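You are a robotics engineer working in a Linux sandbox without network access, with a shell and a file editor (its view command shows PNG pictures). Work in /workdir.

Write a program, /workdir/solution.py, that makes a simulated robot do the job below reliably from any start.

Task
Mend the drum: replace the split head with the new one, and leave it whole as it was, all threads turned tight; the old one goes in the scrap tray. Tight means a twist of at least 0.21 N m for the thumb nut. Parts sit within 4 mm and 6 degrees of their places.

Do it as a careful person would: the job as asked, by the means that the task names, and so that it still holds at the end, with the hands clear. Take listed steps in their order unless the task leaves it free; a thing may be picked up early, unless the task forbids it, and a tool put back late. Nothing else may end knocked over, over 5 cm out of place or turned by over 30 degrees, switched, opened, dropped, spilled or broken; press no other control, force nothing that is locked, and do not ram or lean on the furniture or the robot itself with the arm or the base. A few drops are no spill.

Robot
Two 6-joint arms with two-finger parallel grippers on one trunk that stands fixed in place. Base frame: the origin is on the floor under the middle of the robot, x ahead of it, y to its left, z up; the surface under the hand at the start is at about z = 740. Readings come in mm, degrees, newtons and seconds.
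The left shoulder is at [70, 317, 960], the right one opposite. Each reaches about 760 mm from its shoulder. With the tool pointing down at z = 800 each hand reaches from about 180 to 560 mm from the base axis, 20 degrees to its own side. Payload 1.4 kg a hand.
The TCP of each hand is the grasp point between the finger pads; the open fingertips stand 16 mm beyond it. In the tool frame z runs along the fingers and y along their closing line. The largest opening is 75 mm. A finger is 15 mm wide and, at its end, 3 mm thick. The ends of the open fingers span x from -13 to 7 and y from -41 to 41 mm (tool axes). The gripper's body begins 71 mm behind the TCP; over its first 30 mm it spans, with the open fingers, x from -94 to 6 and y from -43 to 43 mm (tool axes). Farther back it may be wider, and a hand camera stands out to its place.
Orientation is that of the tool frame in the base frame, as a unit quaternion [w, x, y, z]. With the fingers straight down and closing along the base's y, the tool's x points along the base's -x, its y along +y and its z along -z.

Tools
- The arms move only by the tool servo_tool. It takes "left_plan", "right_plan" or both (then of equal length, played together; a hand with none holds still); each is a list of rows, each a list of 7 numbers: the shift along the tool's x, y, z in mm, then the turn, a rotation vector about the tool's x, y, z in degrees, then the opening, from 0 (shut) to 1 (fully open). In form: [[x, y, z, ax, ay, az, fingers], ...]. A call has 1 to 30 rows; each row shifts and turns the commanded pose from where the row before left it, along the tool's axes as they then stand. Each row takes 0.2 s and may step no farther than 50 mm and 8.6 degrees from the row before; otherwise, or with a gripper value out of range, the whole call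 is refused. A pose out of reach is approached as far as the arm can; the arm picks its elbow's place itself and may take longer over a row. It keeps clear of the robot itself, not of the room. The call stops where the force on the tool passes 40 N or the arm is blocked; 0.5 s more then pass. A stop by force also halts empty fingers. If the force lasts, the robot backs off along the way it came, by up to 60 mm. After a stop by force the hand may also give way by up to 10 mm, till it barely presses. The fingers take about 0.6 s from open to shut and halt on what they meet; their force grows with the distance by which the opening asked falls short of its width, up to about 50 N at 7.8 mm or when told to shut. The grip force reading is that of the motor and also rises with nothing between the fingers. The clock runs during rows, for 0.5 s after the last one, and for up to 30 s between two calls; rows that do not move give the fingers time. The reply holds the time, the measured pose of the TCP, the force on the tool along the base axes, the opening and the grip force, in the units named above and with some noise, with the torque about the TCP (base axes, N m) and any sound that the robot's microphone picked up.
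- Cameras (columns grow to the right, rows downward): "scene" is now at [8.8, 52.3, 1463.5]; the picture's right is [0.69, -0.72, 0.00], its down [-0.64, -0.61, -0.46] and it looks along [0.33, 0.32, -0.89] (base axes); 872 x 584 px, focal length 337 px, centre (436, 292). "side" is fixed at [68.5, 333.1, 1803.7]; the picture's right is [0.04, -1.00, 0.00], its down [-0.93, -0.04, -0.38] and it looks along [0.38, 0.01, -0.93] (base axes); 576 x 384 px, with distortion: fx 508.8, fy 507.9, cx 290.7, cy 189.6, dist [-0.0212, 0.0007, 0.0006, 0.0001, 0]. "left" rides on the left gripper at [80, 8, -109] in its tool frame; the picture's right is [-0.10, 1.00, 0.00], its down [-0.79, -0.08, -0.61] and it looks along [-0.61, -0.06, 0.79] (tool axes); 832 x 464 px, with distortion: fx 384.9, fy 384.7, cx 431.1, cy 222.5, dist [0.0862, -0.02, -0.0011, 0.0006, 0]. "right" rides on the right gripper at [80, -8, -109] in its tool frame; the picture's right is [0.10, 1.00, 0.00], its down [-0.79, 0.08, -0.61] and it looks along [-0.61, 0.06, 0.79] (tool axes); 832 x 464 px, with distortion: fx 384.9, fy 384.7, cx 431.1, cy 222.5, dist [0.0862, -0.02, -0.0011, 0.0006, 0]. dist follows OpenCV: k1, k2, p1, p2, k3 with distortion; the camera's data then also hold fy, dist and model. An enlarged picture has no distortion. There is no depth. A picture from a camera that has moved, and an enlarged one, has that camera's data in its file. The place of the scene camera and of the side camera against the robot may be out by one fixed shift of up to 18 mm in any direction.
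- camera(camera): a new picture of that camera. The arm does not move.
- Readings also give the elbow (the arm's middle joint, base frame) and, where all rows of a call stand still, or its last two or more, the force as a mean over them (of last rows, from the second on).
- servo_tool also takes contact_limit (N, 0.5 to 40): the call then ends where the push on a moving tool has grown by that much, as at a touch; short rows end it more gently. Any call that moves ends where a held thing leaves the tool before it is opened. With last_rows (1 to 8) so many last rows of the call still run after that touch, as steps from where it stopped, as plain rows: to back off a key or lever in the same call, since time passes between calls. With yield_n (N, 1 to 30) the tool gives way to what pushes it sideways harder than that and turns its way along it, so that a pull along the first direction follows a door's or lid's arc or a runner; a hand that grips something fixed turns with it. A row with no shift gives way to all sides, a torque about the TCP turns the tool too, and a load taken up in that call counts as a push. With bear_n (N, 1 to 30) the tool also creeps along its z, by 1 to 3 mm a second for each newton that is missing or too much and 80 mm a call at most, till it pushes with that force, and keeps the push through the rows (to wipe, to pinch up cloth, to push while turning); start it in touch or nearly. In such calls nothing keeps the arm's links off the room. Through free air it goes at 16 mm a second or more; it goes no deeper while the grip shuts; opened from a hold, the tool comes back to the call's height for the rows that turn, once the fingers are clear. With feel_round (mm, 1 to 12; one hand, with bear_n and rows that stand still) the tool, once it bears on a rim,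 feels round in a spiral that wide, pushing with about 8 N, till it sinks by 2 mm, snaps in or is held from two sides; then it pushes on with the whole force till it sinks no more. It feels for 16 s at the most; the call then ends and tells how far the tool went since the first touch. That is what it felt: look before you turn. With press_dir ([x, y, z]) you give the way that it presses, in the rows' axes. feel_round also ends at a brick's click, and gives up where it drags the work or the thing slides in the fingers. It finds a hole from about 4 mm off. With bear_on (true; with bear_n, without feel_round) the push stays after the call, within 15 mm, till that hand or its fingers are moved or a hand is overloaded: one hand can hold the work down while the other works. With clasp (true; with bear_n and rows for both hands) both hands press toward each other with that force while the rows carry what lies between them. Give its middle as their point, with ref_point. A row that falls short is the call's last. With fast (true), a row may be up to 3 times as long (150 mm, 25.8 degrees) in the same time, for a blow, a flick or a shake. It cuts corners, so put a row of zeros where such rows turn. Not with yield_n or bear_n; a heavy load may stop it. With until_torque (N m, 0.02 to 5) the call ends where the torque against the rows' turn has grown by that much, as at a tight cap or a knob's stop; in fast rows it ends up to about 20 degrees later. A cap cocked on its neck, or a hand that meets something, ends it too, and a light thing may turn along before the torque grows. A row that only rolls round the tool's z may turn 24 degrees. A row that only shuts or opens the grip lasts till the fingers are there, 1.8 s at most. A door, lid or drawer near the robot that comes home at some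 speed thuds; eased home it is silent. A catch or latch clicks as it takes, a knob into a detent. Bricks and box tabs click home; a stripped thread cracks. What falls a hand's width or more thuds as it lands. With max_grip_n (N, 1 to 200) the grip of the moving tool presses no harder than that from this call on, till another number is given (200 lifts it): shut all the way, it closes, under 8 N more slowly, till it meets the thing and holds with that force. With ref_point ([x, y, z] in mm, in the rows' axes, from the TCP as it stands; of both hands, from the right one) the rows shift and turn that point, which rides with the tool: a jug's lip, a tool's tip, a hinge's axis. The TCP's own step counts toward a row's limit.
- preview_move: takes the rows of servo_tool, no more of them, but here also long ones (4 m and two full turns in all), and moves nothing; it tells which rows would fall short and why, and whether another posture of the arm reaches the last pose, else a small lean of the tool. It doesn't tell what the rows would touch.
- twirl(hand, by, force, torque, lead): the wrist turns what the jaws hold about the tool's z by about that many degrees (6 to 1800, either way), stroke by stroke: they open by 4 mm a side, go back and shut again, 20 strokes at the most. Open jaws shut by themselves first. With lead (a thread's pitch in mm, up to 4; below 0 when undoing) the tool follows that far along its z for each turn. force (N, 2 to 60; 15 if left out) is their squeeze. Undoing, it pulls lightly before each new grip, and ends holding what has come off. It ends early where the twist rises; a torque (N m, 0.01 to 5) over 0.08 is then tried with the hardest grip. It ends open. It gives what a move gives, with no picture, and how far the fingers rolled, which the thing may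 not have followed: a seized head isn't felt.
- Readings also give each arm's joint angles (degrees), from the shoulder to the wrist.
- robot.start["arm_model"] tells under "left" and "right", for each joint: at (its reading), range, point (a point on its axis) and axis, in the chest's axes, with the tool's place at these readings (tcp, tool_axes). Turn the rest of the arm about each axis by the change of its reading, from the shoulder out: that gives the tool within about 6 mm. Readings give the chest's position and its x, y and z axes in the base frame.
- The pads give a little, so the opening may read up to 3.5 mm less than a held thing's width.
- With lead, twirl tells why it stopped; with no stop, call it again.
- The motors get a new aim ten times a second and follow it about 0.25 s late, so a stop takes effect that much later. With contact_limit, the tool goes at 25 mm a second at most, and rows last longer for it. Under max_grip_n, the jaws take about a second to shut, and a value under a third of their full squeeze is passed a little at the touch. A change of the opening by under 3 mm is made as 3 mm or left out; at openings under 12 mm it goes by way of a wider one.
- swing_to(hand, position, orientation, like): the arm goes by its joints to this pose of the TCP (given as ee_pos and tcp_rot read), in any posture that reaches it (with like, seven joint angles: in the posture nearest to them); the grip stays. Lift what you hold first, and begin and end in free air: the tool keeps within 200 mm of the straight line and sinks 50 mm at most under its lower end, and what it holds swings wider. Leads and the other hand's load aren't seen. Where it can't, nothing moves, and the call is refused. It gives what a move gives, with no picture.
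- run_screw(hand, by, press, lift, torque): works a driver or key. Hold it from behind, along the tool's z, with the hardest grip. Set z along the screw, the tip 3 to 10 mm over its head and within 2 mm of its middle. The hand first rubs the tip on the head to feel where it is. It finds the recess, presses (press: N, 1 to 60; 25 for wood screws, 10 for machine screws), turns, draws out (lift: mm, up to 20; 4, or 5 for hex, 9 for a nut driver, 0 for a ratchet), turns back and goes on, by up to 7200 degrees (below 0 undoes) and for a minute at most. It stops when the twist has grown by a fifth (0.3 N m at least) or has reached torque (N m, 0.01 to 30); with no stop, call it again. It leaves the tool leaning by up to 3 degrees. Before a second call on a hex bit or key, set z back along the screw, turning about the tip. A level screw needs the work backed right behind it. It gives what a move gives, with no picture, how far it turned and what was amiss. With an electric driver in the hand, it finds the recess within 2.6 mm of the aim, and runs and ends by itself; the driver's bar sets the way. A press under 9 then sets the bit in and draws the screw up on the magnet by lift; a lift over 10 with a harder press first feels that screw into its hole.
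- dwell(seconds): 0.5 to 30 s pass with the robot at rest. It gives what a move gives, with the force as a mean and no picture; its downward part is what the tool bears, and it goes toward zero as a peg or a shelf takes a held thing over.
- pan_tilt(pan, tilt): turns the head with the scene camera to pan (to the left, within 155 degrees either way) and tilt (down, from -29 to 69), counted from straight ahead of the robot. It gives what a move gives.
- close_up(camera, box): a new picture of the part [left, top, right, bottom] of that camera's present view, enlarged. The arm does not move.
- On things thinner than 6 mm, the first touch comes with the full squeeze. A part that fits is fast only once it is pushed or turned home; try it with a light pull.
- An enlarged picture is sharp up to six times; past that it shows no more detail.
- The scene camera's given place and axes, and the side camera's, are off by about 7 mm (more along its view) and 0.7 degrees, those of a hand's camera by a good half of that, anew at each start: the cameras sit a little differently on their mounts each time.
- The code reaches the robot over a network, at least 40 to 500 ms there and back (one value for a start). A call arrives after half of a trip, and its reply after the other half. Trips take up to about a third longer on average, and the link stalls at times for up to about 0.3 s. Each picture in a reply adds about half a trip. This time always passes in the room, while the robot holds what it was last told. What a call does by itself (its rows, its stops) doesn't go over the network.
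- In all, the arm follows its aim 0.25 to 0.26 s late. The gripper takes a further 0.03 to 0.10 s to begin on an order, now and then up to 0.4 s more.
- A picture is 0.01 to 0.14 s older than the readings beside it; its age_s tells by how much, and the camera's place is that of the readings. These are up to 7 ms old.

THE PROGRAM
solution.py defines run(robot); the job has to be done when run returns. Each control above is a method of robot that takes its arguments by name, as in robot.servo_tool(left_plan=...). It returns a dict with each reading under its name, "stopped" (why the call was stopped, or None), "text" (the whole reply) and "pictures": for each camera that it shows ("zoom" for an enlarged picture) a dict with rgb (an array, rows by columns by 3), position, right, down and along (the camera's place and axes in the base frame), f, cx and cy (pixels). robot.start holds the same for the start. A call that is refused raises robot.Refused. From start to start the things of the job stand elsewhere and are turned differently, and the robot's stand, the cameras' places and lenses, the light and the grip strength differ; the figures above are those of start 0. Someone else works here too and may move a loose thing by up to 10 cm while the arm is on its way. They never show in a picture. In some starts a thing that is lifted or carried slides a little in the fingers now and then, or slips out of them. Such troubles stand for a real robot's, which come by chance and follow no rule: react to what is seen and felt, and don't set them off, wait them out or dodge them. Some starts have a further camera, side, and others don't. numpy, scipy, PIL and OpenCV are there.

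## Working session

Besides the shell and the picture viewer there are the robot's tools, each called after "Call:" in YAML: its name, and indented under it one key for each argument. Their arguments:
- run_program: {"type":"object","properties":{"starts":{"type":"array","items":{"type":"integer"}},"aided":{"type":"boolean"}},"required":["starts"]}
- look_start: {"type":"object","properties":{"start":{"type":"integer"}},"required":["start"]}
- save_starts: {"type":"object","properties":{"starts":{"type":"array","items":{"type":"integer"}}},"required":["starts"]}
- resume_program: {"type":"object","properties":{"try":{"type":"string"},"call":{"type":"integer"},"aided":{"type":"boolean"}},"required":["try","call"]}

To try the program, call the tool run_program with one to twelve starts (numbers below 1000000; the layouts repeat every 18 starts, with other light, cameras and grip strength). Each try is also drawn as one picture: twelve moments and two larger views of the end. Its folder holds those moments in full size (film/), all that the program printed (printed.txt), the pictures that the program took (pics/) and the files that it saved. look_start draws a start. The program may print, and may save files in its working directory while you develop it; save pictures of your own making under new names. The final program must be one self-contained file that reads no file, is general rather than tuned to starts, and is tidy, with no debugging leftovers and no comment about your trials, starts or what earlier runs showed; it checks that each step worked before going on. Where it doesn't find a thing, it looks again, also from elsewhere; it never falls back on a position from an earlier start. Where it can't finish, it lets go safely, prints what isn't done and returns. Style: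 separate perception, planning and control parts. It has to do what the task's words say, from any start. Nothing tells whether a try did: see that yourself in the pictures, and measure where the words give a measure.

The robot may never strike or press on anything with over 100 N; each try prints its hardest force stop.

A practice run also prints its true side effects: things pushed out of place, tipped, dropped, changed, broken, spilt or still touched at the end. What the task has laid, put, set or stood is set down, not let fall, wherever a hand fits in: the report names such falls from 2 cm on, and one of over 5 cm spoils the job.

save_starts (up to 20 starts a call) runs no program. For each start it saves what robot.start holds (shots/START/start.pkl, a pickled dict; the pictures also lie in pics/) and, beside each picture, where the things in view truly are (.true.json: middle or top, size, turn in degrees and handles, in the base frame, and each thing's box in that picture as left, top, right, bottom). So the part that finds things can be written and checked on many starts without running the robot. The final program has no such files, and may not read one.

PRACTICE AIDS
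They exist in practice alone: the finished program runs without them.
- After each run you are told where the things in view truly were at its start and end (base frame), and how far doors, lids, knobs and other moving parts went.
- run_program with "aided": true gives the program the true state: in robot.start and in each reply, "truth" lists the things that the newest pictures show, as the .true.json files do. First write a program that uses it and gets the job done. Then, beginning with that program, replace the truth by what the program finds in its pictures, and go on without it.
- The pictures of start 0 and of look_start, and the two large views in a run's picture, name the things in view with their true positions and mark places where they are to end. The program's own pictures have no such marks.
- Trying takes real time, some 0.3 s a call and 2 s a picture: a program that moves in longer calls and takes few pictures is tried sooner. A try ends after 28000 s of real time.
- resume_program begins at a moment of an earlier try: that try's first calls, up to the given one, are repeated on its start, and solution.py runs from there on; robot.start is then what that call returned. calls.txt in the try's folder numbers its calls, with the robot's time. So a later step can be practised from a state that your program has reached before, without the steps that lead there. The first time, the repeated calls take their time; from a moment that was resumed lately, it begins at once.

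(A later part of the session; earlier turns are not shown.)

View /workdir/view/scenes0.png

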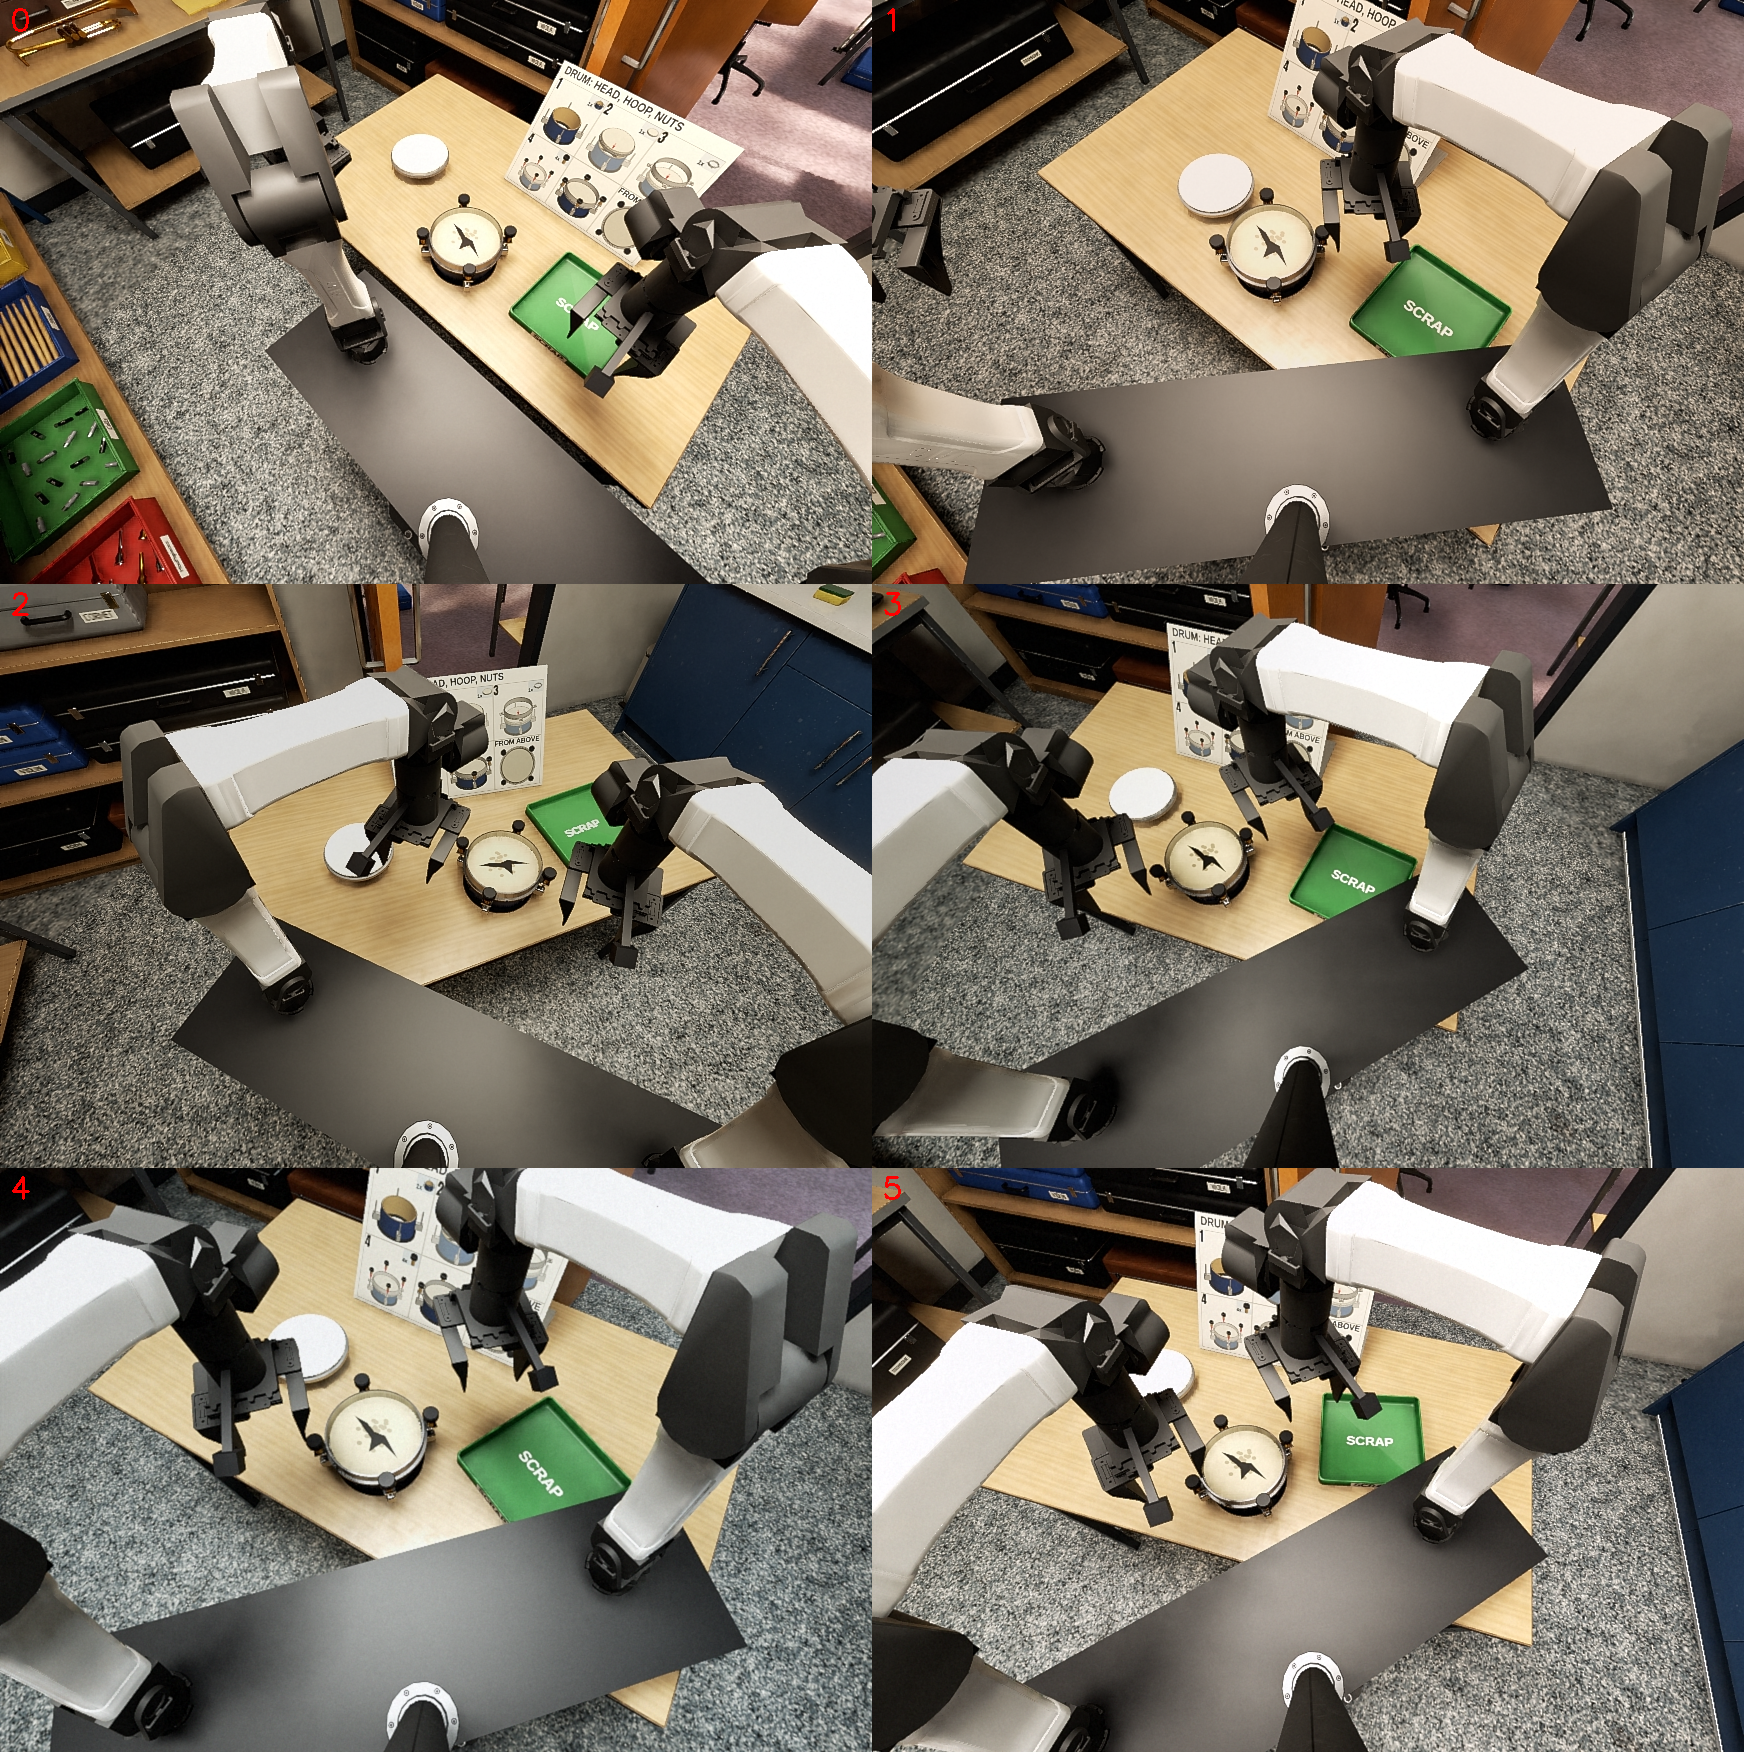

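View /workdir/view/scenes1.png

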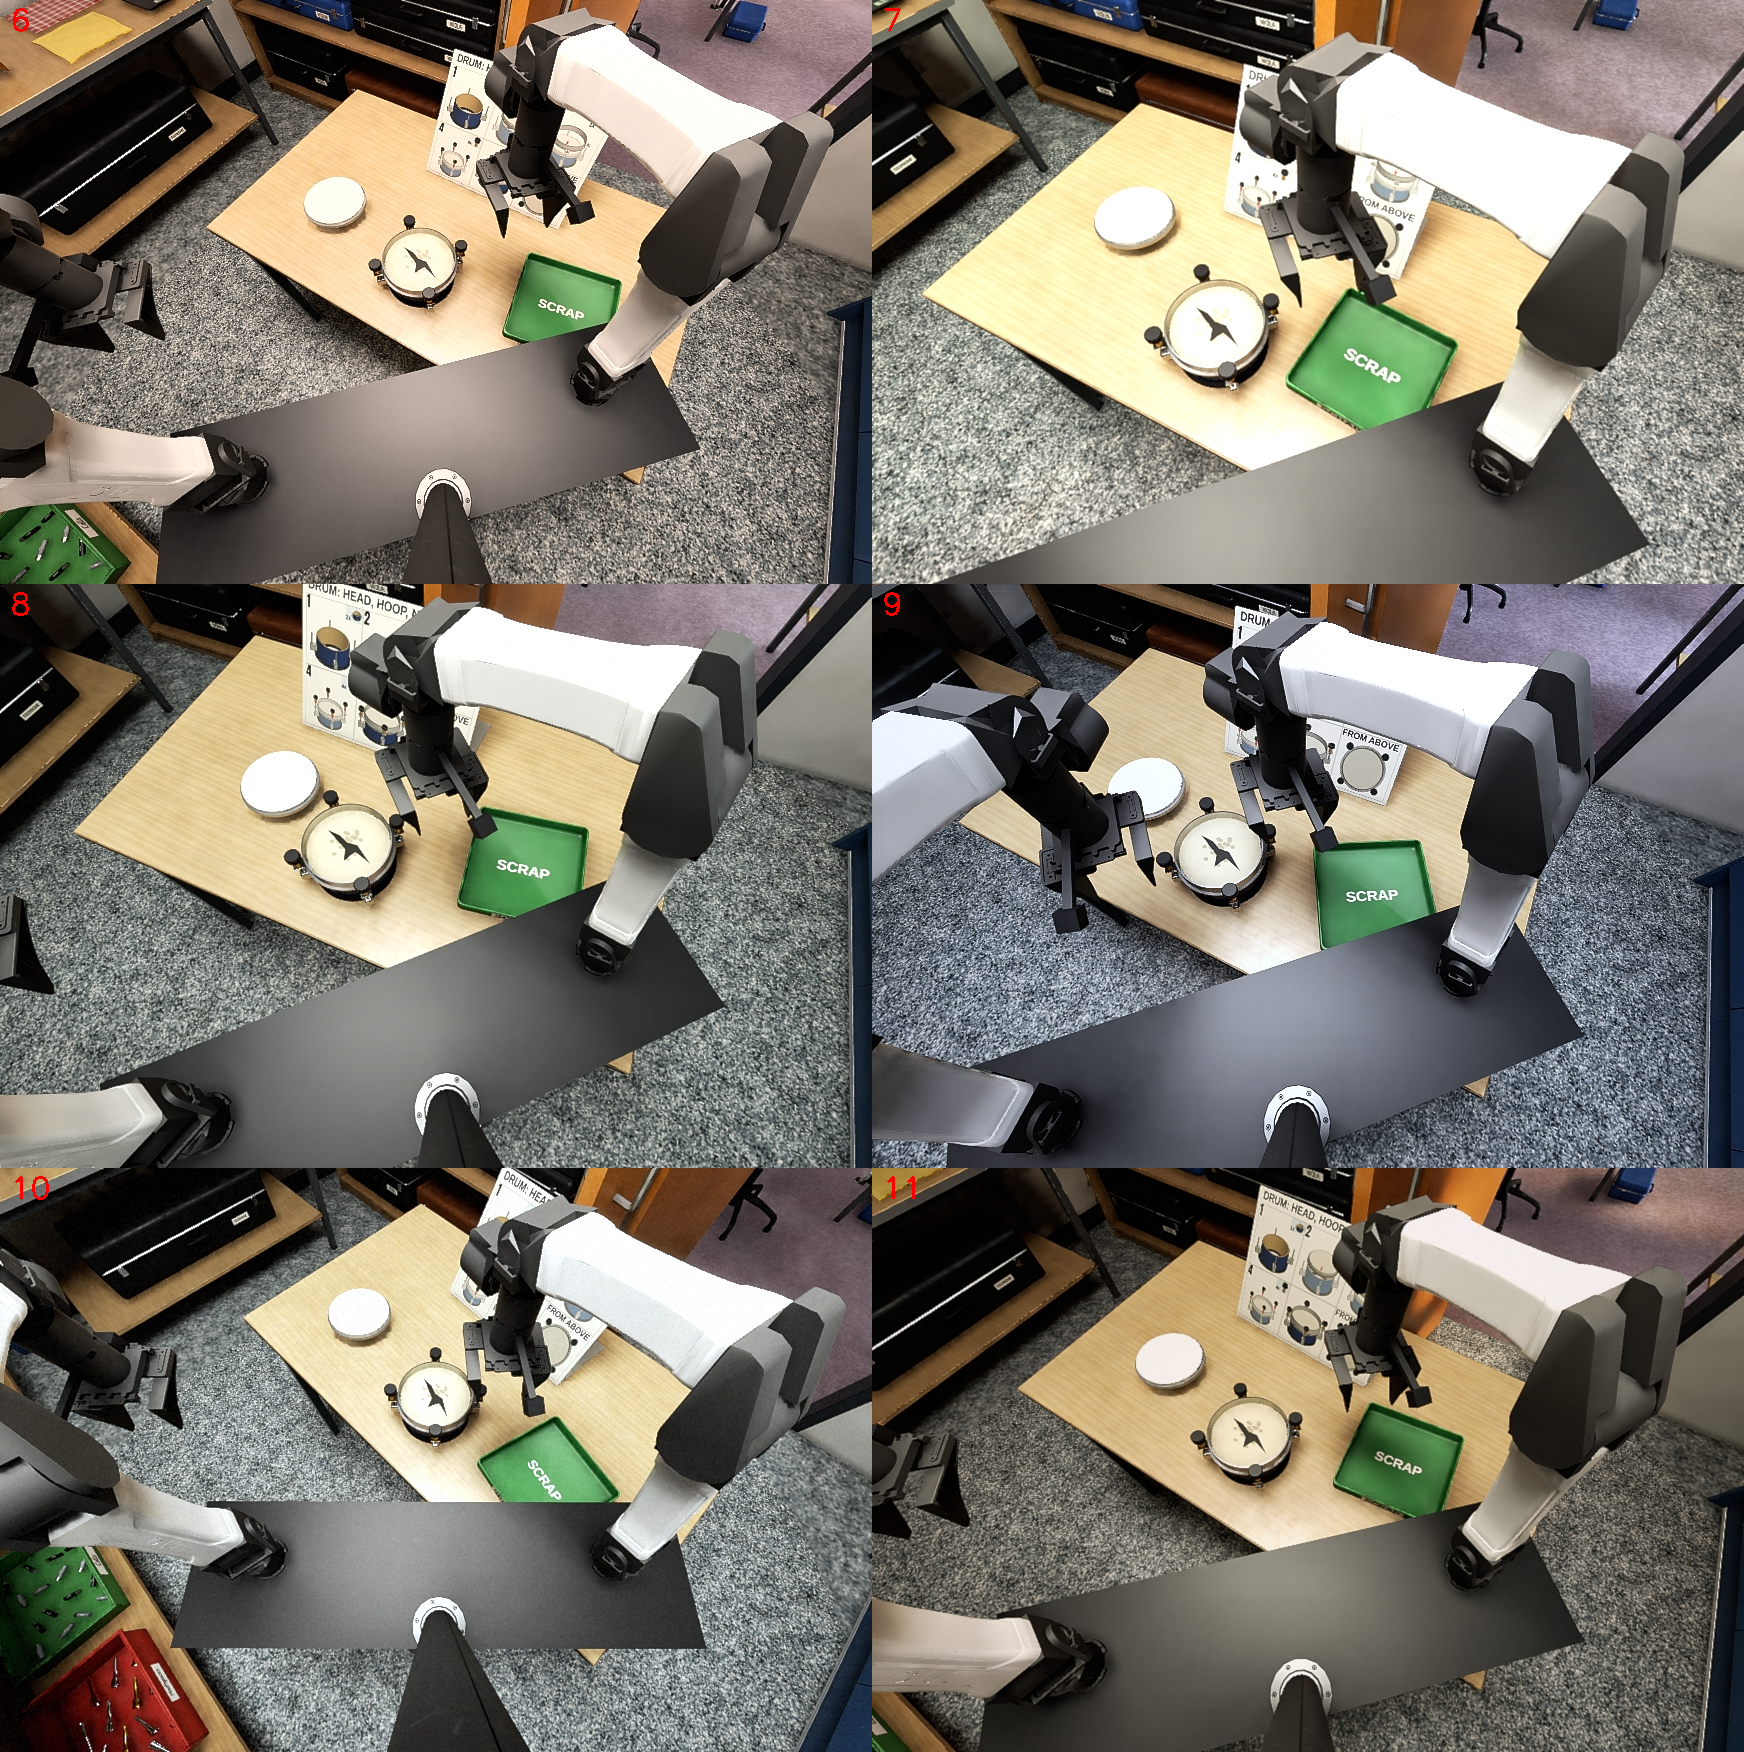

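View /workdir/view/scenes2.png

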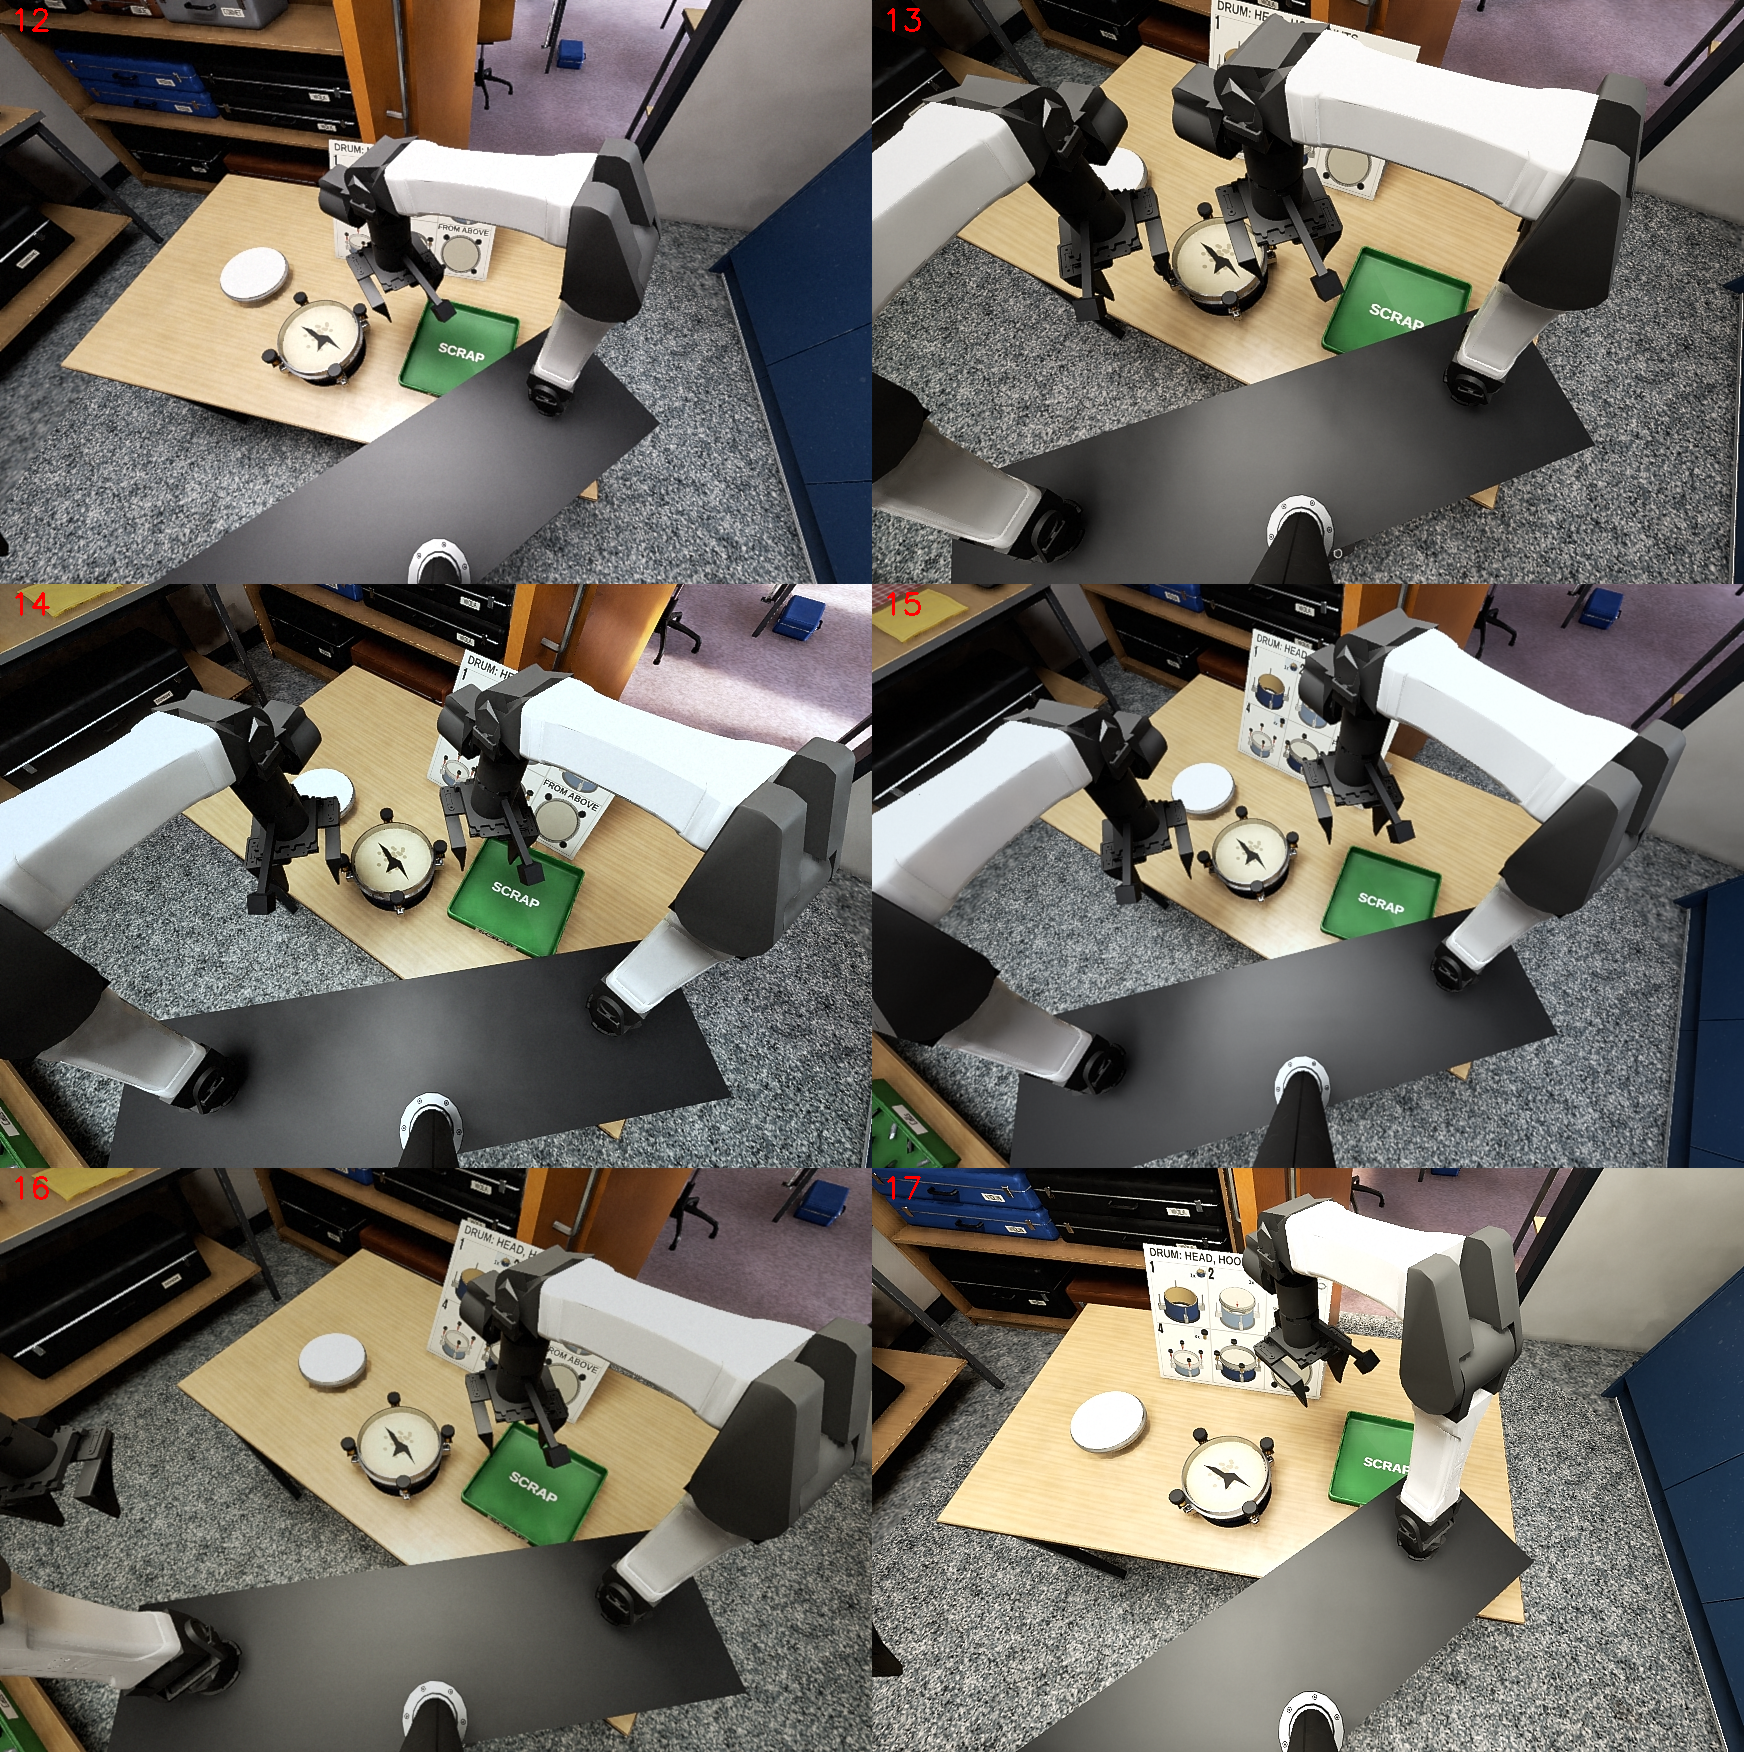

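```bash
cd /workdir; cat > solution.py <<'EOF'
import numpy as np, time
def run(robot):
    print([a for a in dir(robot) if not a.startswith('_')])
    t=time.time()
    r=robot.close_up(camera='side', box=[245,0,470,145]); print(r['text'], {k:v for k,v in r['pictures']['zoom'].items() if k!='rgb'}, r['pictures']['zoom']['rgb'].shape)
    r=robot.close_up(camera='scene', box=[400,185,540,295]); print(r['text'], r['pictures']['zoom']['rgb'].shape)
    r=robot.close_up(camera='right', box=[640,60,832,310]); print(r['pictures']['zoom']['rgb'].shape)
    r=robot.close_up(camera='left', box=[130,170,370,330]); print(r['pictures']['zoom']['rgb'].shape)
    r=robot.close_up(camera='left', box=[450,230,600,360]); print(r['pictures']['zoom']['rgb'].shape)
    r=robot.servo_tool(left_plan=[[0,0,0,0,0,0,1]]); print(r['text'], list(r), list(r['pictures']))
    r=robot.preview_move(left_plan=[[-500,0,100,0,0,0,1],[0,0,0,0,-60,0,1]]); print(r['text'], list(r))
    r=robot.dwell(seconds=0.5); print(r['text'], list(r))
    print(time.time()-t)
EOF
```

```text
(no output)
```

Call:
run_program:
  starts: [0]
  aided: true

```text
start 0: the program ran to its end; ended at 3 s after 8 calls; force stops 0; side effects: none; picture: runs/002_start0/film.png
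truly, at the start (base frame, mm): new head middle [545.0, 660.0, 779.0], turned -63.0 degrees; drum hoop middle [390.0, 350.0, 821.0], turned -90.0 degrees; thumb nut middle [460.0, 280.0, 831.0], turned -90.0 degrees; thumb nut middle [460.0, 420.0, 831.0], turned -90.0 degrees; thumb nut middle [320.0, 420.0, 831.0], turned -90.0 degrees; thumb nut middle [320.0, 280.0, 831.0], turned -90.0 degrees; split head middle [390.0, 350.0, 809.0], turned -90.0 degrees; scrap tray top [451.0, 56.0, 744.0], turned -92.0 degrees; scrap tray middle [451.0, 56.0, 755.0], turned -92.0 degrees; small drum shell middle [390.0, 350.0, 783.0], turned -90.0 degrees
truly, at the end (base frame, mm): new head middle [545.0, 660.0, 779.0], turned -63.0 degrees; drum hoop middle [390.0, 350.0, 821.0], turned -90.0 degrees; thumb nut middle [460.0, 280.0, 831.0], turned -90.0 degrees; thumb nut middle [460.0, 420.0, 831.0], turned -90.0 degrees; thumb nut middle [320.0, 420.0, 831.0], turned -90.0 degrees; thumb nut middle [320.0, 280.0, 831.0], turned -90.0 degrees; split head middle [390.0, 350.0, 809.0], turned -90.0 degrees; scrap tray top [451.0, 56.0, 744.0], turned -92.0 degrees; scrap tray middle [451.0, 56.0, 755.0], turned -92.0 degrees; small drum shell middle [390.0, 350.0, 783.0], turned -90.0 degrees
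.0, 1.1, 0.0, 98.4, 80.4, 90.7, -58.7]
left_elbow: [73.0, 321.9, 1223.9]
right_ee_pos: [271.9, 3.4, 983.2]
right_tcp_rot: [-0.001, -0.003, 1.0, 0.004]
right_force: [0.3, 0.0, -0.2]
right_mean force: [-0.31, -0.32, -0.25]
right_torque: [-0.02, 0.01, 0.02]
right_grip_width: 74.9
right_grip_force: 0.0
right_joint angles: [49.8, 28.5, 0.0, 68.1, 83.2, 89.7, 49.5]
right_elbow: [153.9, -187.9, 1192.0]
left joints allow a turn about the tool's z of: [60.0, -190.0]
chest position: [-0.2, 0.1, 959.9]
chest axes: [[1.0, 0.0, 0.0], [0.0, 1.0, 0.0], [0.0, 0.0, 1.0]]
head pan, tilt: [43.7, 62.6] ['stopped', 'text', 't', 'left_ee_pos', 'left_tcp_rot', 'left_force', 'left_mean force', 'left_torque', 'left_grip_width', 'left_grip_force', 'left_joint angles', 'left_elbow', 'right_ee_pos', 'right_tcp_rot', 'right_force', 'right_mean force', 'right_torque', 'right_grip_width', 'right_grip_force', 'right_joint angles', 'right_elbow', "left joints allow a turn about the tool's z of", 'chest position', 'chest axes', 'head pan, tilt', 'truth', 'pictures'] []
left hand would fall short: row 1, 2 (row 1: joint 4 at its end (1 is at the shoulder); short by 250.0 mm and 0.0 degrees; another posture of the arm reaches the last pose) ['stopped', 'text', 'left hand would fall short', 'truth', 'pictures']
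t: 2.8
left_ee_pos: [157.1, 538.3, 1002.6]
left_tcp_rot: [-0.004, -0.003, 1.0, 0.003]
left_force: [-0.1, -0.3, 0.5]
left_mean force: [0.16, 0.2, 0.17]
left_torque: [0.02, -0.03, 0.01]
left_grip_width: 74.9
left_grip_force: 0.1
left_joint angles: [-59.0, 1.1, 0.0, 98.4, 80.4, 90.7, -58.7]
left_elbow: [73.0, 321.9, 1223.9]
right_ee_pos: [271.9, 3.4, 983.2]
right_tcp_rot: [-0.001, -0.003, 1.0, 0.004]
right_force: [-0.1, 0.4, -0.4]
right_mean force: [-0.15, -0.35, -0.51]
right_torque: [0.0, 0.0, -0.01]
right_grip_width: 74.9
right_grip_force: 0.0
right_joint angles: [49.8, 28.5, 0.0, 68.1, 83.2, 89.7, 49.5]
right_elbow: [153.9, -187.9, 1192.0]
chest position: [-0.2, 0.1, 959.9]
chest axes: [[1.0, 0.0, 0.0], [0.0, 1.0, 0.0], [0.0, 0.0, 1.0]]
head pan, tilt: [43.7, 62.6] ['stopped', 'text', 't', 'left_ee_pos', 'left_tcp_rot', 'left_force', 'left_mean force', 'left_torque', 'left_grip_width', 'left_grip_force', 'left_joint angles', 'left_elbow', 'right_ee_pos', 'right_tcp_rot', 'right_force', 'right_mean force', 'right_torque', 'right_grip_width', 'right_grip_force', 'right_joint angles', 'right_elbow', 'chest position', 'chest axes', 'head pan, tilt', 'truth', 'pictures']
5.4393839836120605
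```

```bash
cd /workdir; ls -R runs/002_start0 | head -60; head -c 1500 runs/002_start0/printed.txt; cat runs/002_start0/calls.txt
```

```text
runs/002_start0:
calls.txt
film
film.png
pics
printed.txt
solution.py

runs/002_start0/film:
00_0s.png
01_0s.png
02_0s.png
03_0s.png
04_0s.png
05_0s.png
06_3s.png
07_3s.png
08_3s.png
09_3s.png
10_3s.png
11_3s.png

runs/002_start0/pics:
000_left.json
000_left.png
000_right.json
000_right.png
000_scene.json
000_scene.png
000_side.json
000_side.png
001_zoom.json
001_zoom.png
002_zoom.json
002_zoom.png
003_zoom.json
003_zoom.png
004_zoom.json
004_zoom.png
005_zoom.json
005_zoom.png
['Refused', 'start']
2.55 times; it has an f, cx and cy of its own {'position': array([  68.5,  333.1, 1803.7]), 'right': array([ 0.0399, -0.9992,  0.    ]), 'down': array([-0.9253, -0.0369, -0.3773]), 'along': array([ 0.377 ,  0.015 , -0.9261]), 'f': 1295.0, 'cx': 116.7, 'cy': 492.1, 'age_s': 0.042} (384, 576, 3)
5.31 times; it has an f, cx and cy of its own (584, 872, 3)
(461, 832, 3)
(461, 832, 3)
(461, 832, 3)
t: 1.6
left_ee_pos: [157.1, 538.3, 1002.6]
left_tcp_rot: [-0.004, -0.003, 1.0, 0.003]
left_force: [-0.6, 0.6, -0.5]
left_mean force: [0.32, -0.31, -0.13]
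left_torque: [0.03, -0.04, 0.0]
left_grip_width: 74.9
left_grip_force: 0.2
left_joint angles: [-59.0, 1.1, 0.0, 98.4, 80.4, 90.7, -58.7]
left_elbow: [73.0, 321.9, 1223.9]
right_ee_pos: [271.9, 3.4, 983.2]
right_tcp_rot: [-0.001, -0.003, 1.0, 0.004]
right_force: [0.3, 0.0, -0.2]
right_mean force: [-0.31, -0.32, -0.25]
right_torque: [-0.02, 0.01, 0.02]
right_grip_width: 74.9
right_grip_force: 0.0
right_joint angles: [49.8, 28.5, 0.0, 68.1, 83.2, 89.7, 49.5]
right_elbow: [153.9, -187.9, 1192.0]
left joints allow a turn about the tool's z of: [60.0, -190.0]
chest position: [-0.2, 0.1, 959.9]
chest axes: [[1.0, 0.0, 0.0], [0.0, 1.0, 0.0], [0.0, 0.0, 1.0]]
head pan, tilt: [43.7, 62.6] ['stopped', 'text', 't', 'left_ee_pos', 'left_tcp_rot', 'left_force', 'left_mean force', 'left_torque', 'left_grip_width', 'left_grip_force', 'left_joint angles', 'left_elbow', 'right_ee_pos', 'right_tcp_rot', 'right_force', 'right_mean for1 0.1 s close_up
2 0.2 s close_up
3 0.4 s close_up
4 0.6 s close_up
5 0.7 s close_up
6 1.6 s servo_tool
7 1.7 s preview_move
8 2.8 s dwell
```

```bash
cd /workdir; python3 -c "
import cv2, numpy as np
p='runs/002_start0/pics/'
ims=[cv2.resize(cv2.imread(p+f'00{i}_zoom.png'),(832,555) if i<3 else (832,461)) for i in (1,2,3,4)]
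cv2.imwrite('view/a.png',np.vstack([np.hstack(ims[:2]),np.hstack(ims[2:])]))
"
```

```text
(no output)
```

View /workdir/view/a.png

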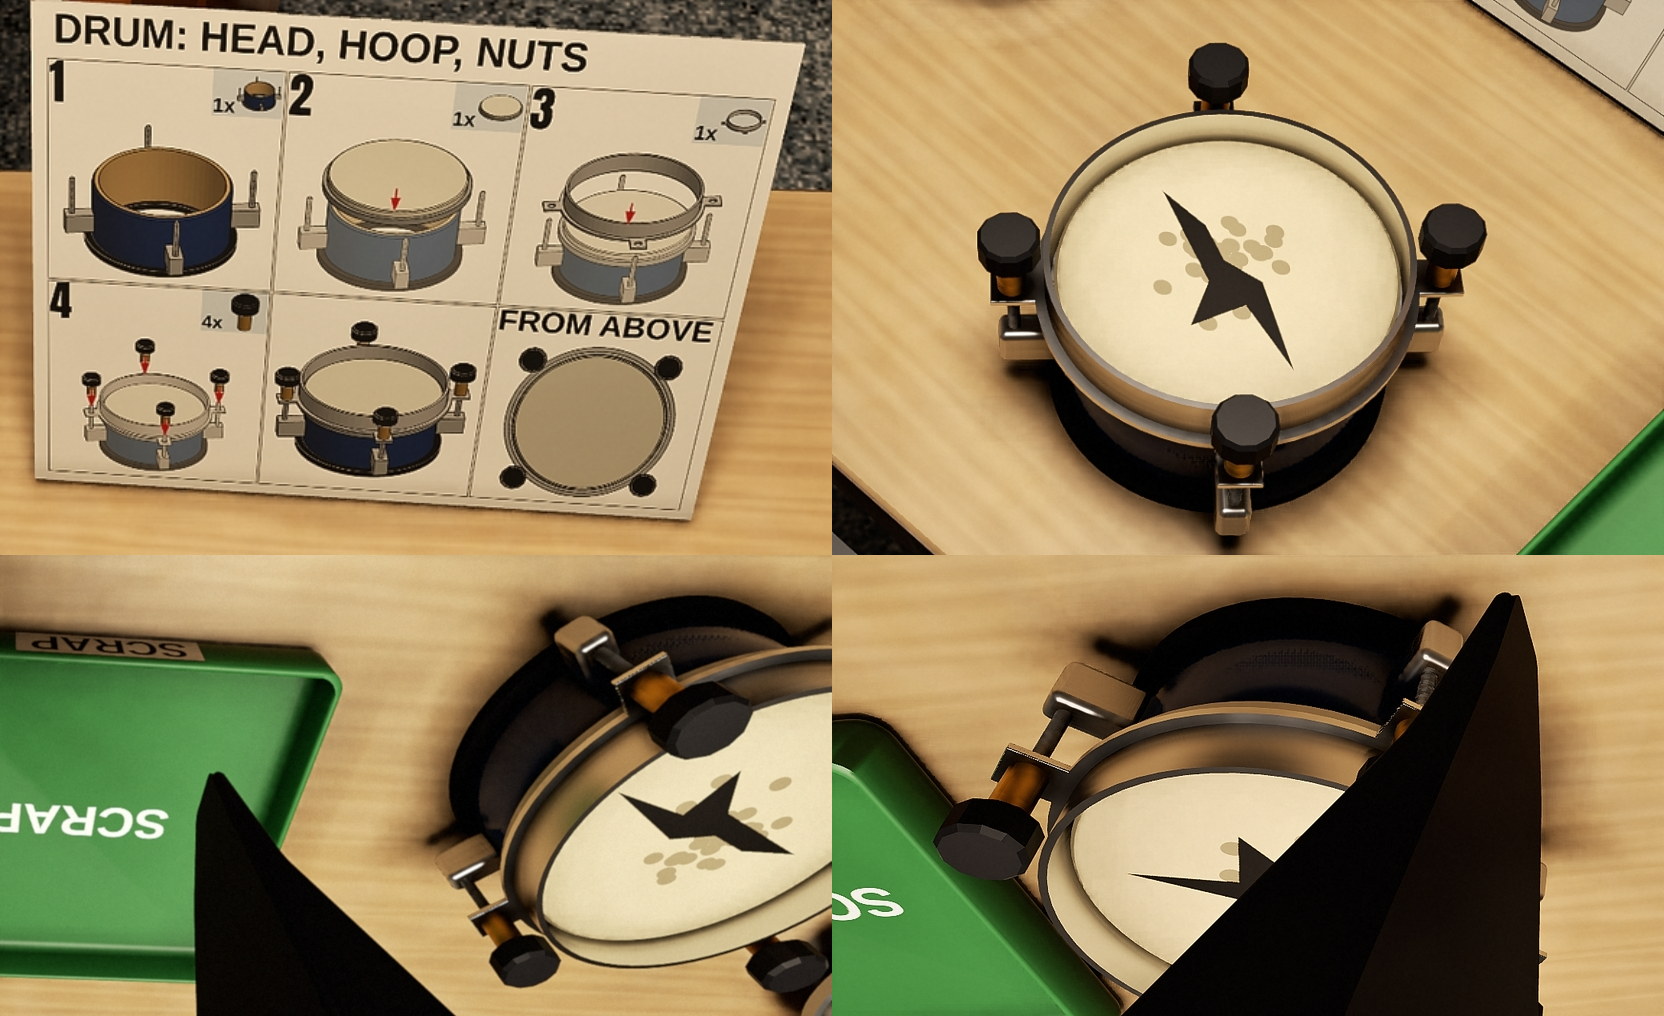

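```bash
cd /workdir; mkdir -p dev; cat > dev/kin.py <<'EOF'
import numpy as np
from scipy.spatial.transform import Rotation as Rot

def rotvec(v):
    return Rot.from_rotvec(np.asarray(v, float), degrees=True).as_matrix()
def logrot(R):
    return Rot.from_matrix(R).as_rotvec(degrees=True)
def pose(R, p):
    T = np.eye(4); T[:3, :3] = R; T[:3, 3] = p
    return T
def inv(T):
    return pose(T[:3, :3].T, -T[:3, :3].T @ T[:3, 3])
def unit(v):
    v = np.asarray(v, float); return v / np.linalg.norm(v)
def quat_to_R(q):
    return Rot.from_quat([q[1], q[2], q[3], q[0]]).as_matrix()
def R_to_quat(R):
    x, y, z, w = Rot.from_matrix(R).as_quat(); return [w, x, y, z]
def ortho(R):
    u, _, vt = np.linalg.svd(R); return u @ vt
def axis_rot(a, ang):
    c, s = np.cos(ang), np.sin(ang)
    K = np.array([[0, -a[2], a[1]], [a[2], 0, -a[0]], [-a[1], a[0], 0]])
    return np.eye(3) + s * K + (1 - c) * K @ K

class Kin:
    def __init__(self, start, side):
        m = start['arm_model'][side]
        keep = [i for i, r in enumerate(m['range']) if r[1] > r[0]]
        self.keep = keep
        self.at = np.array(m['at'])[keep]
        self.lo, self.hi = np.array(m['range'])[keep].T
        chest = np.array(start['chest position'])
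        self.pts = np.array(m['point'])[keep] + chest
        self.axes = np.array([unit(a) for a in np.array(m['axis'])[keep]])
        self.T0 = pose(ortho(np.array(m['tool_axes']).T), np.array(m['tcp']) + chest)
    def fk(self, q, jac=False):
        R = np.eye(3); p = np.zeros(3); A = []; P = []
        for a, c, d in zip(self.axes, self.pts, np.radians(q - self.at)):
            A.append(R @ a); P.append(R @ c + p)
            Ri = axis_rot(a, d)
            p = p + R @ (c - Ri @ c); R = R @ Ri
        T = pose(R, p) @ self.T0
        if not jac: return T
        A = np.array(A); P = np.array(P)
        J = np.vstack([np.cross(A, T[:3, 3] - P).T * np.pi / 180, A.T])
        return T, J
    def ik(self, T, q0, margin=0.0, iters=40):
        q = np.array(q0, float); w = np.array([1, 1, 1, 4, 4, 4.])
        for _ in range(iters):
            C, J = self.fk(q, True)
            e = np.r_[T[:3, 3] - C[:3, 3], logrot(T[:3, :3] @ C[:3, :3].T)] * w
            if np.linalg.norm(e) < 0.05: break
            Jw = J * w[:, None]
            d = np.linalg.solve(Jw.T @ Jw + 0.01 * np.eye(6), Jw.T @ e)
            d *= min(1, 25 / np.abs(d).max())
            q = np.clip(q + d, self.lo + margin, self.hi - margin)
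        return q, np.linalg.norm(e)

def tool_R(azim, lean=0.0, roll=0.0):
    """fingers down, camera side facing away from azim; lean tips the fingers toward azim"""
    D = np.diag([-1., 1, -1])
    return rotvec([0, 0, azim]) @ rotvec([0, -lean, 0]) @ D @ rotvec([0, 0, roll])
EOF
cat > dev/t1.py <<'EOF'
import sys; sys.path.insert(0,'dev')
from kin import *
import pickle
np.set_printoptions(precision=2, suppress=True, linewidth=200)
d=pickle.load(open('shots/0/start.pkl','rb'))
K={s:Kin(d,s) for s in ('left','right')}
for st in range(0,18,3):
    e=pickle.load(open(f'shots/{st}/start.pkl','rb'))
    for s in K:
        q=np.array(e['arm_model'][s]['at'])[K[s].keep]
        T=K[s].fk(q)
        print(st,s,T[:3,3]-e[s+'_ee_pos'], logrot(T[:3,:3]@quat_to_R(e[s+'_tcp_rot']).T))
k=K['left']
q0=np.array([0,0,90,0,90,0.])
T,J=k.fk(q0,True); print(T)
R=np.eye(3); p=np.zeros(3)
for a,c,dd in zip(k.axes,k.pts,np.radians(q0-k.at)):
    print(R@a,R@c+p); Ri=axis_rot(a,dd); p=p+R@(c-Ri@c); R=R@Ri
# reach: for distance d from j1, which yaw range is feasible with given lean
for z in (842,870):
  for dist in (300,390,450,480,500,520,542,560,577):
    out=[]
    for lean in (0,10,20,30,40):
        ok=[]
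        for yaw in range(-120,121,10):
            T=pose(tool_R(yaw,lean),[60+dist,300,z])
            q,e=k.ik(T,[0,40,80,50,90,np.clip(yaw,-110,110)],1)
            if e<0.5: ok.append(yaw)
        out.append(f'{lean}:'+(f'{min(ok)}..{max(ok)}({len(ok)})' if ok else '-'))
    print(z,dist,out)
EOF
python3 dev/t1.py
```

```text
0 left [-0.3  0.1  0. ] [ 0.07 -0.06  0.01]
0 right [-0.3  0.4 -0. ] [-0.09 -0.   -0.02]
3 left [-0.01  0.04  0.08] [ 0.01 -0.05  0.03]
3 right [-0.46  0.06 -0.09] [-0.03  0.   -0.03]
6 left [-0.25  0.13 -0.25] [ 0.03  0.03 -0.01]
6 right [-0.23  0.29 -0.18] [ 0.03  0.08 -0.02]
9 left [ 0.09 -0.03 -0.24] [0.03 0.01 0.05]
9 right [-0.26 -0.05 -0.03] [0.02 0.07 0.06]
12 left [-0.08  0.05 -0.15] [ 0.06 -0.04 -0.02]
12 right [-0.03  0.18 -0.23] [-0.05  0.   -0.08]
15 left [-0.21 -0.02 -0.01] [-0.02  0.    0.07]
15 right [-0.34  0.09 -0.04] [0.09 0.03 0.02]
[[  -0.     -0.      1.    565.08]
 [   0.      1.      0.    300.12]
 [  -1.      0.     -0.   1240.04]
 [   0.      0.      0.      1.  ]]
[ 0.  0. -1.] [ 59.8 300.1 919. ]
[-0.  1.  0.] [ 79.76 300.07 959.9 ]
[-0.  1. -0.] [  79.76  300.08 1223.85]
[-0.  1.  0.] [ 324.78  300.12 1283.95]
[-0. -0.  1.] [ 398.84  300.14 1323.48]
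[-1. -0.  0.] [ 434.08  300.19 1283.96]
842 300 ['0:-120..120(25)', '10:-110..110(23)', '20:-110..110(23)', '30:-100..100(21)', '40:-90..90(19)']
842 390 ['0:-120..120(25)', '10:-110..110(23)', '20:-110..110(23)', '30:-100..100(21)', '40:-100..100(21)']
842 450 ['0:-120..120(25)', '10:-110..110(23)', '20:-110..110(23)', '30:-100..100(21)', '40:-100..100(21)']
842 480 ['0:-120..120(20)', '10:-110..110(23)', '20:-110..110(23)', '30:-100..100(21)', '40:-90..90(19)']
842 500 ['0:-120..120(12)', '10:-110..110(23)', '20:-100..100(21)', '30:-90..90(19)', '40:-90..90(19)']
842 520 ['0:-120..120(6)', '10:-70..70(6)', '20:-80..80(17)', '30:-80..80(17)', '40:-80..80(17)']
842 542 ['0:-', '10:-', '20:-50..50(11)', '30:-70..70(15)', '40:-70..70(15)']
842 560 ['0:-', '10:-', '20:-20..20(5)', '30:-60..60(13)', '40:-60..60(13)']
842 577 ['0:-', '10:-', '20:-', '30:-40..40(9)', '40:-60..60(13)']
870 300 ['0:-120..120(25)', '10:-110..110(23)', '20:-110..110(23)', '30:-100..100(21)', '40:-90..90(19)']
870 390 ['0:-120..120(25)', '10:-110..110(23)', '20:-110..110(23)', '30:-100..100(21)', '40:-100..100(21)']
870 450 ['0:-120..120(25)', '10:-110..110(23)', '20:-110..110(23)', '30:-100..100(21)', '40:-90..90(19)']
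870 480 ['0:-120..120(16)', '10:-110..110(23)', '20:-100..100(21)', '30:-90..90(19)', '40:-90..90(19)']
870 500 ['0:-120..120(10)', '10:-110..110(23)', '20:-90..90(19)', '30:-90..90(19)', '40:-80..80(17)']
870 520 ['0:-120..120(4)', '10:-', '20:-70..70(15)', '30:-80..80(17)', '40:-80..80(17)']
870 542 ['0:-', '10:-', '20:-40..40(9)', '30:-60..60(13)', '40:-70..70(15)']
870 560 ['0:-', '10:-', '20:-', '30:-50..50(11)', '40:-60..60(13)']
870 577 ['0:-', '10:-', '20:-', '30:-40..40(9)', '40:-50..50(11)']
```

```bash
cd /workdir; cat > dev/explib.py <<'EOF'
import pickle, time
LOG=[]
class Logged:
    def __init__(self, robot):
        self._r=robot; self.start=robot.start; self.Refused=robot.Refused; self.n=0
        LOG.append(('start',{}, self._strip(robot.start)))
    def _strip(self,r):
        o={k:v for k,v in r.items() if k!='pictures'}
        o['pictures']={c:{a:b for a,b in p.items() if a!='rgb'} for c,p in r.get('pictures',{}).items()}
        return o
    def __getattr__(self,name):
        f=getattr(self._r,name)
        def g(**kw):
            r=f(**kw); self.n+=1
            LOG.append((name,kw,self._strip(r)))
            return r
        return g
def dump():
    pickle.dump(LOG,open('log.pkl','wb'))

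class Arm:
    def __init__(self, robot, side):
        self.robot, self.side = robot, side
        self.kin = Kin(robot.start, side)
        self.read(robot.start)
        self.cmd = self.T.copy(); self.grip = min(1,self.width/74.9)
    def read(self, r):
        s=self.side
        self.T = pose(quat_to_R(r[s+'_tcp_rot']), r[s+'_ee_pos'])
        self.q = np.array(r[s+'_joint angles'])[self.kin.keep]
        self.F = np.array(r[s+'_force']); self.M=np.array(r[s+'_torque']); self.width=r[s+'_grip_width']; self.last=r
    def rows(self, A, B, step=40, turn=8, grip=None):
        rv = logrot(A[:3,:3].T@B[:3,:3]); dp=B[:3,3]-A[:3,3]
        n=max(1,int(np.ceil(max(np.linalg.norm(dp)/step, np.linalg.norm(rv)/turn))))
        out=[]; R=A[:3,:3]
        for i in range(n):
            out.append([*map(float,R.T@dp/n), *map(float,rv/n), float(self.grip)]); R=R@rotvec(rv/n)
        return out
    def send(self, rows, **kw):
        for i in range(0,len(rows),30):
            r=self.robot.servo_tool(**{self.side+'_plan':rows[i:i+30]}, **kw)
            self.read(r)
            if r['stopped']: break
        return r
    def go(self, B, step=40, turn=8, still=0, **kw):
        rows=self.rows(self.cmd,B,step,turn)+[[0,0,0,0,0,0,float(self.grip)]]*still
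        r=self.send(rows,**kw); self.cmd=B.copy()
        return r
    def setgrip(self,g,**kw):
        self.grip=g; return self.send([[0,0,0,0,0,0,float(g)]],**kw)
    def show(self,tag=''):
        print(tag,'t',self.last['t'],'p',self.T[:3,3].round(1),'err',(self.T[:3,3]-self.cmd[:3,3]).round(1),logrot(self.T[:3,:3]@self.cmd[:3,:3].T).round(1),'F',self.F,'M',self.M,'w',self.width,self.last['stopped'] or '')
np.set_printoptions(precision=2, suppress=True, linewidth=200)
EOF
cat > dev/e1.py <<'EOF'
def run(robot):
    robot=Logged(robot)
    try: main(robot)
    finally: dump()
def main(robot):
    L=Arm(robot,'left')
    robot.camera(camera='left')
    L.setgrip(0.0); robot.camera(camera='left'); L.setgrip(0.5); robot.camera(camera='left'); L.setgrip(1.0)
    views=[((450,350,950),0,0),((420,350,900),0,0),((420,380,900),45,0),((420,320,900),-45,0),((400,350,900),0,25),((330,350,890),0,35),((460,420,880),10,30),((320,420,880),25,0),((320,280,880),0,0)]
    for p,az,lean in views:
        L.go(pose(tool_R(az,lean),p)); L.show('go')
        L.go(L.cmd); L.show('  again')
        robot.camera(camera='left')
    # small steps
    for ax in range(3):
        for d in (1,1,1,1,-1,-1,-1,-1,-1,-1,1,1):
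            B=L.cmd.copy(); B[ax,3]+=d; L.go(B); L.show(f'ax{ax} {d}')
    L.go(pose(tool_R(0,0),(400,450,920)))
    L.go(pose(tool_R(40,30),(500,600,830))); L.show('head'); robot.camera(camera='left')
    L.go(pose(tool_R(40,45),(470,590,800))); L.show('head'); robot.camera(camera='left')
    robot.close_up(camera='left',box=[250,100,600,330])
EOF
cat dev/kin.py dev/explib.py dev/e1.py > solution.py
```

```text
(no output)
```

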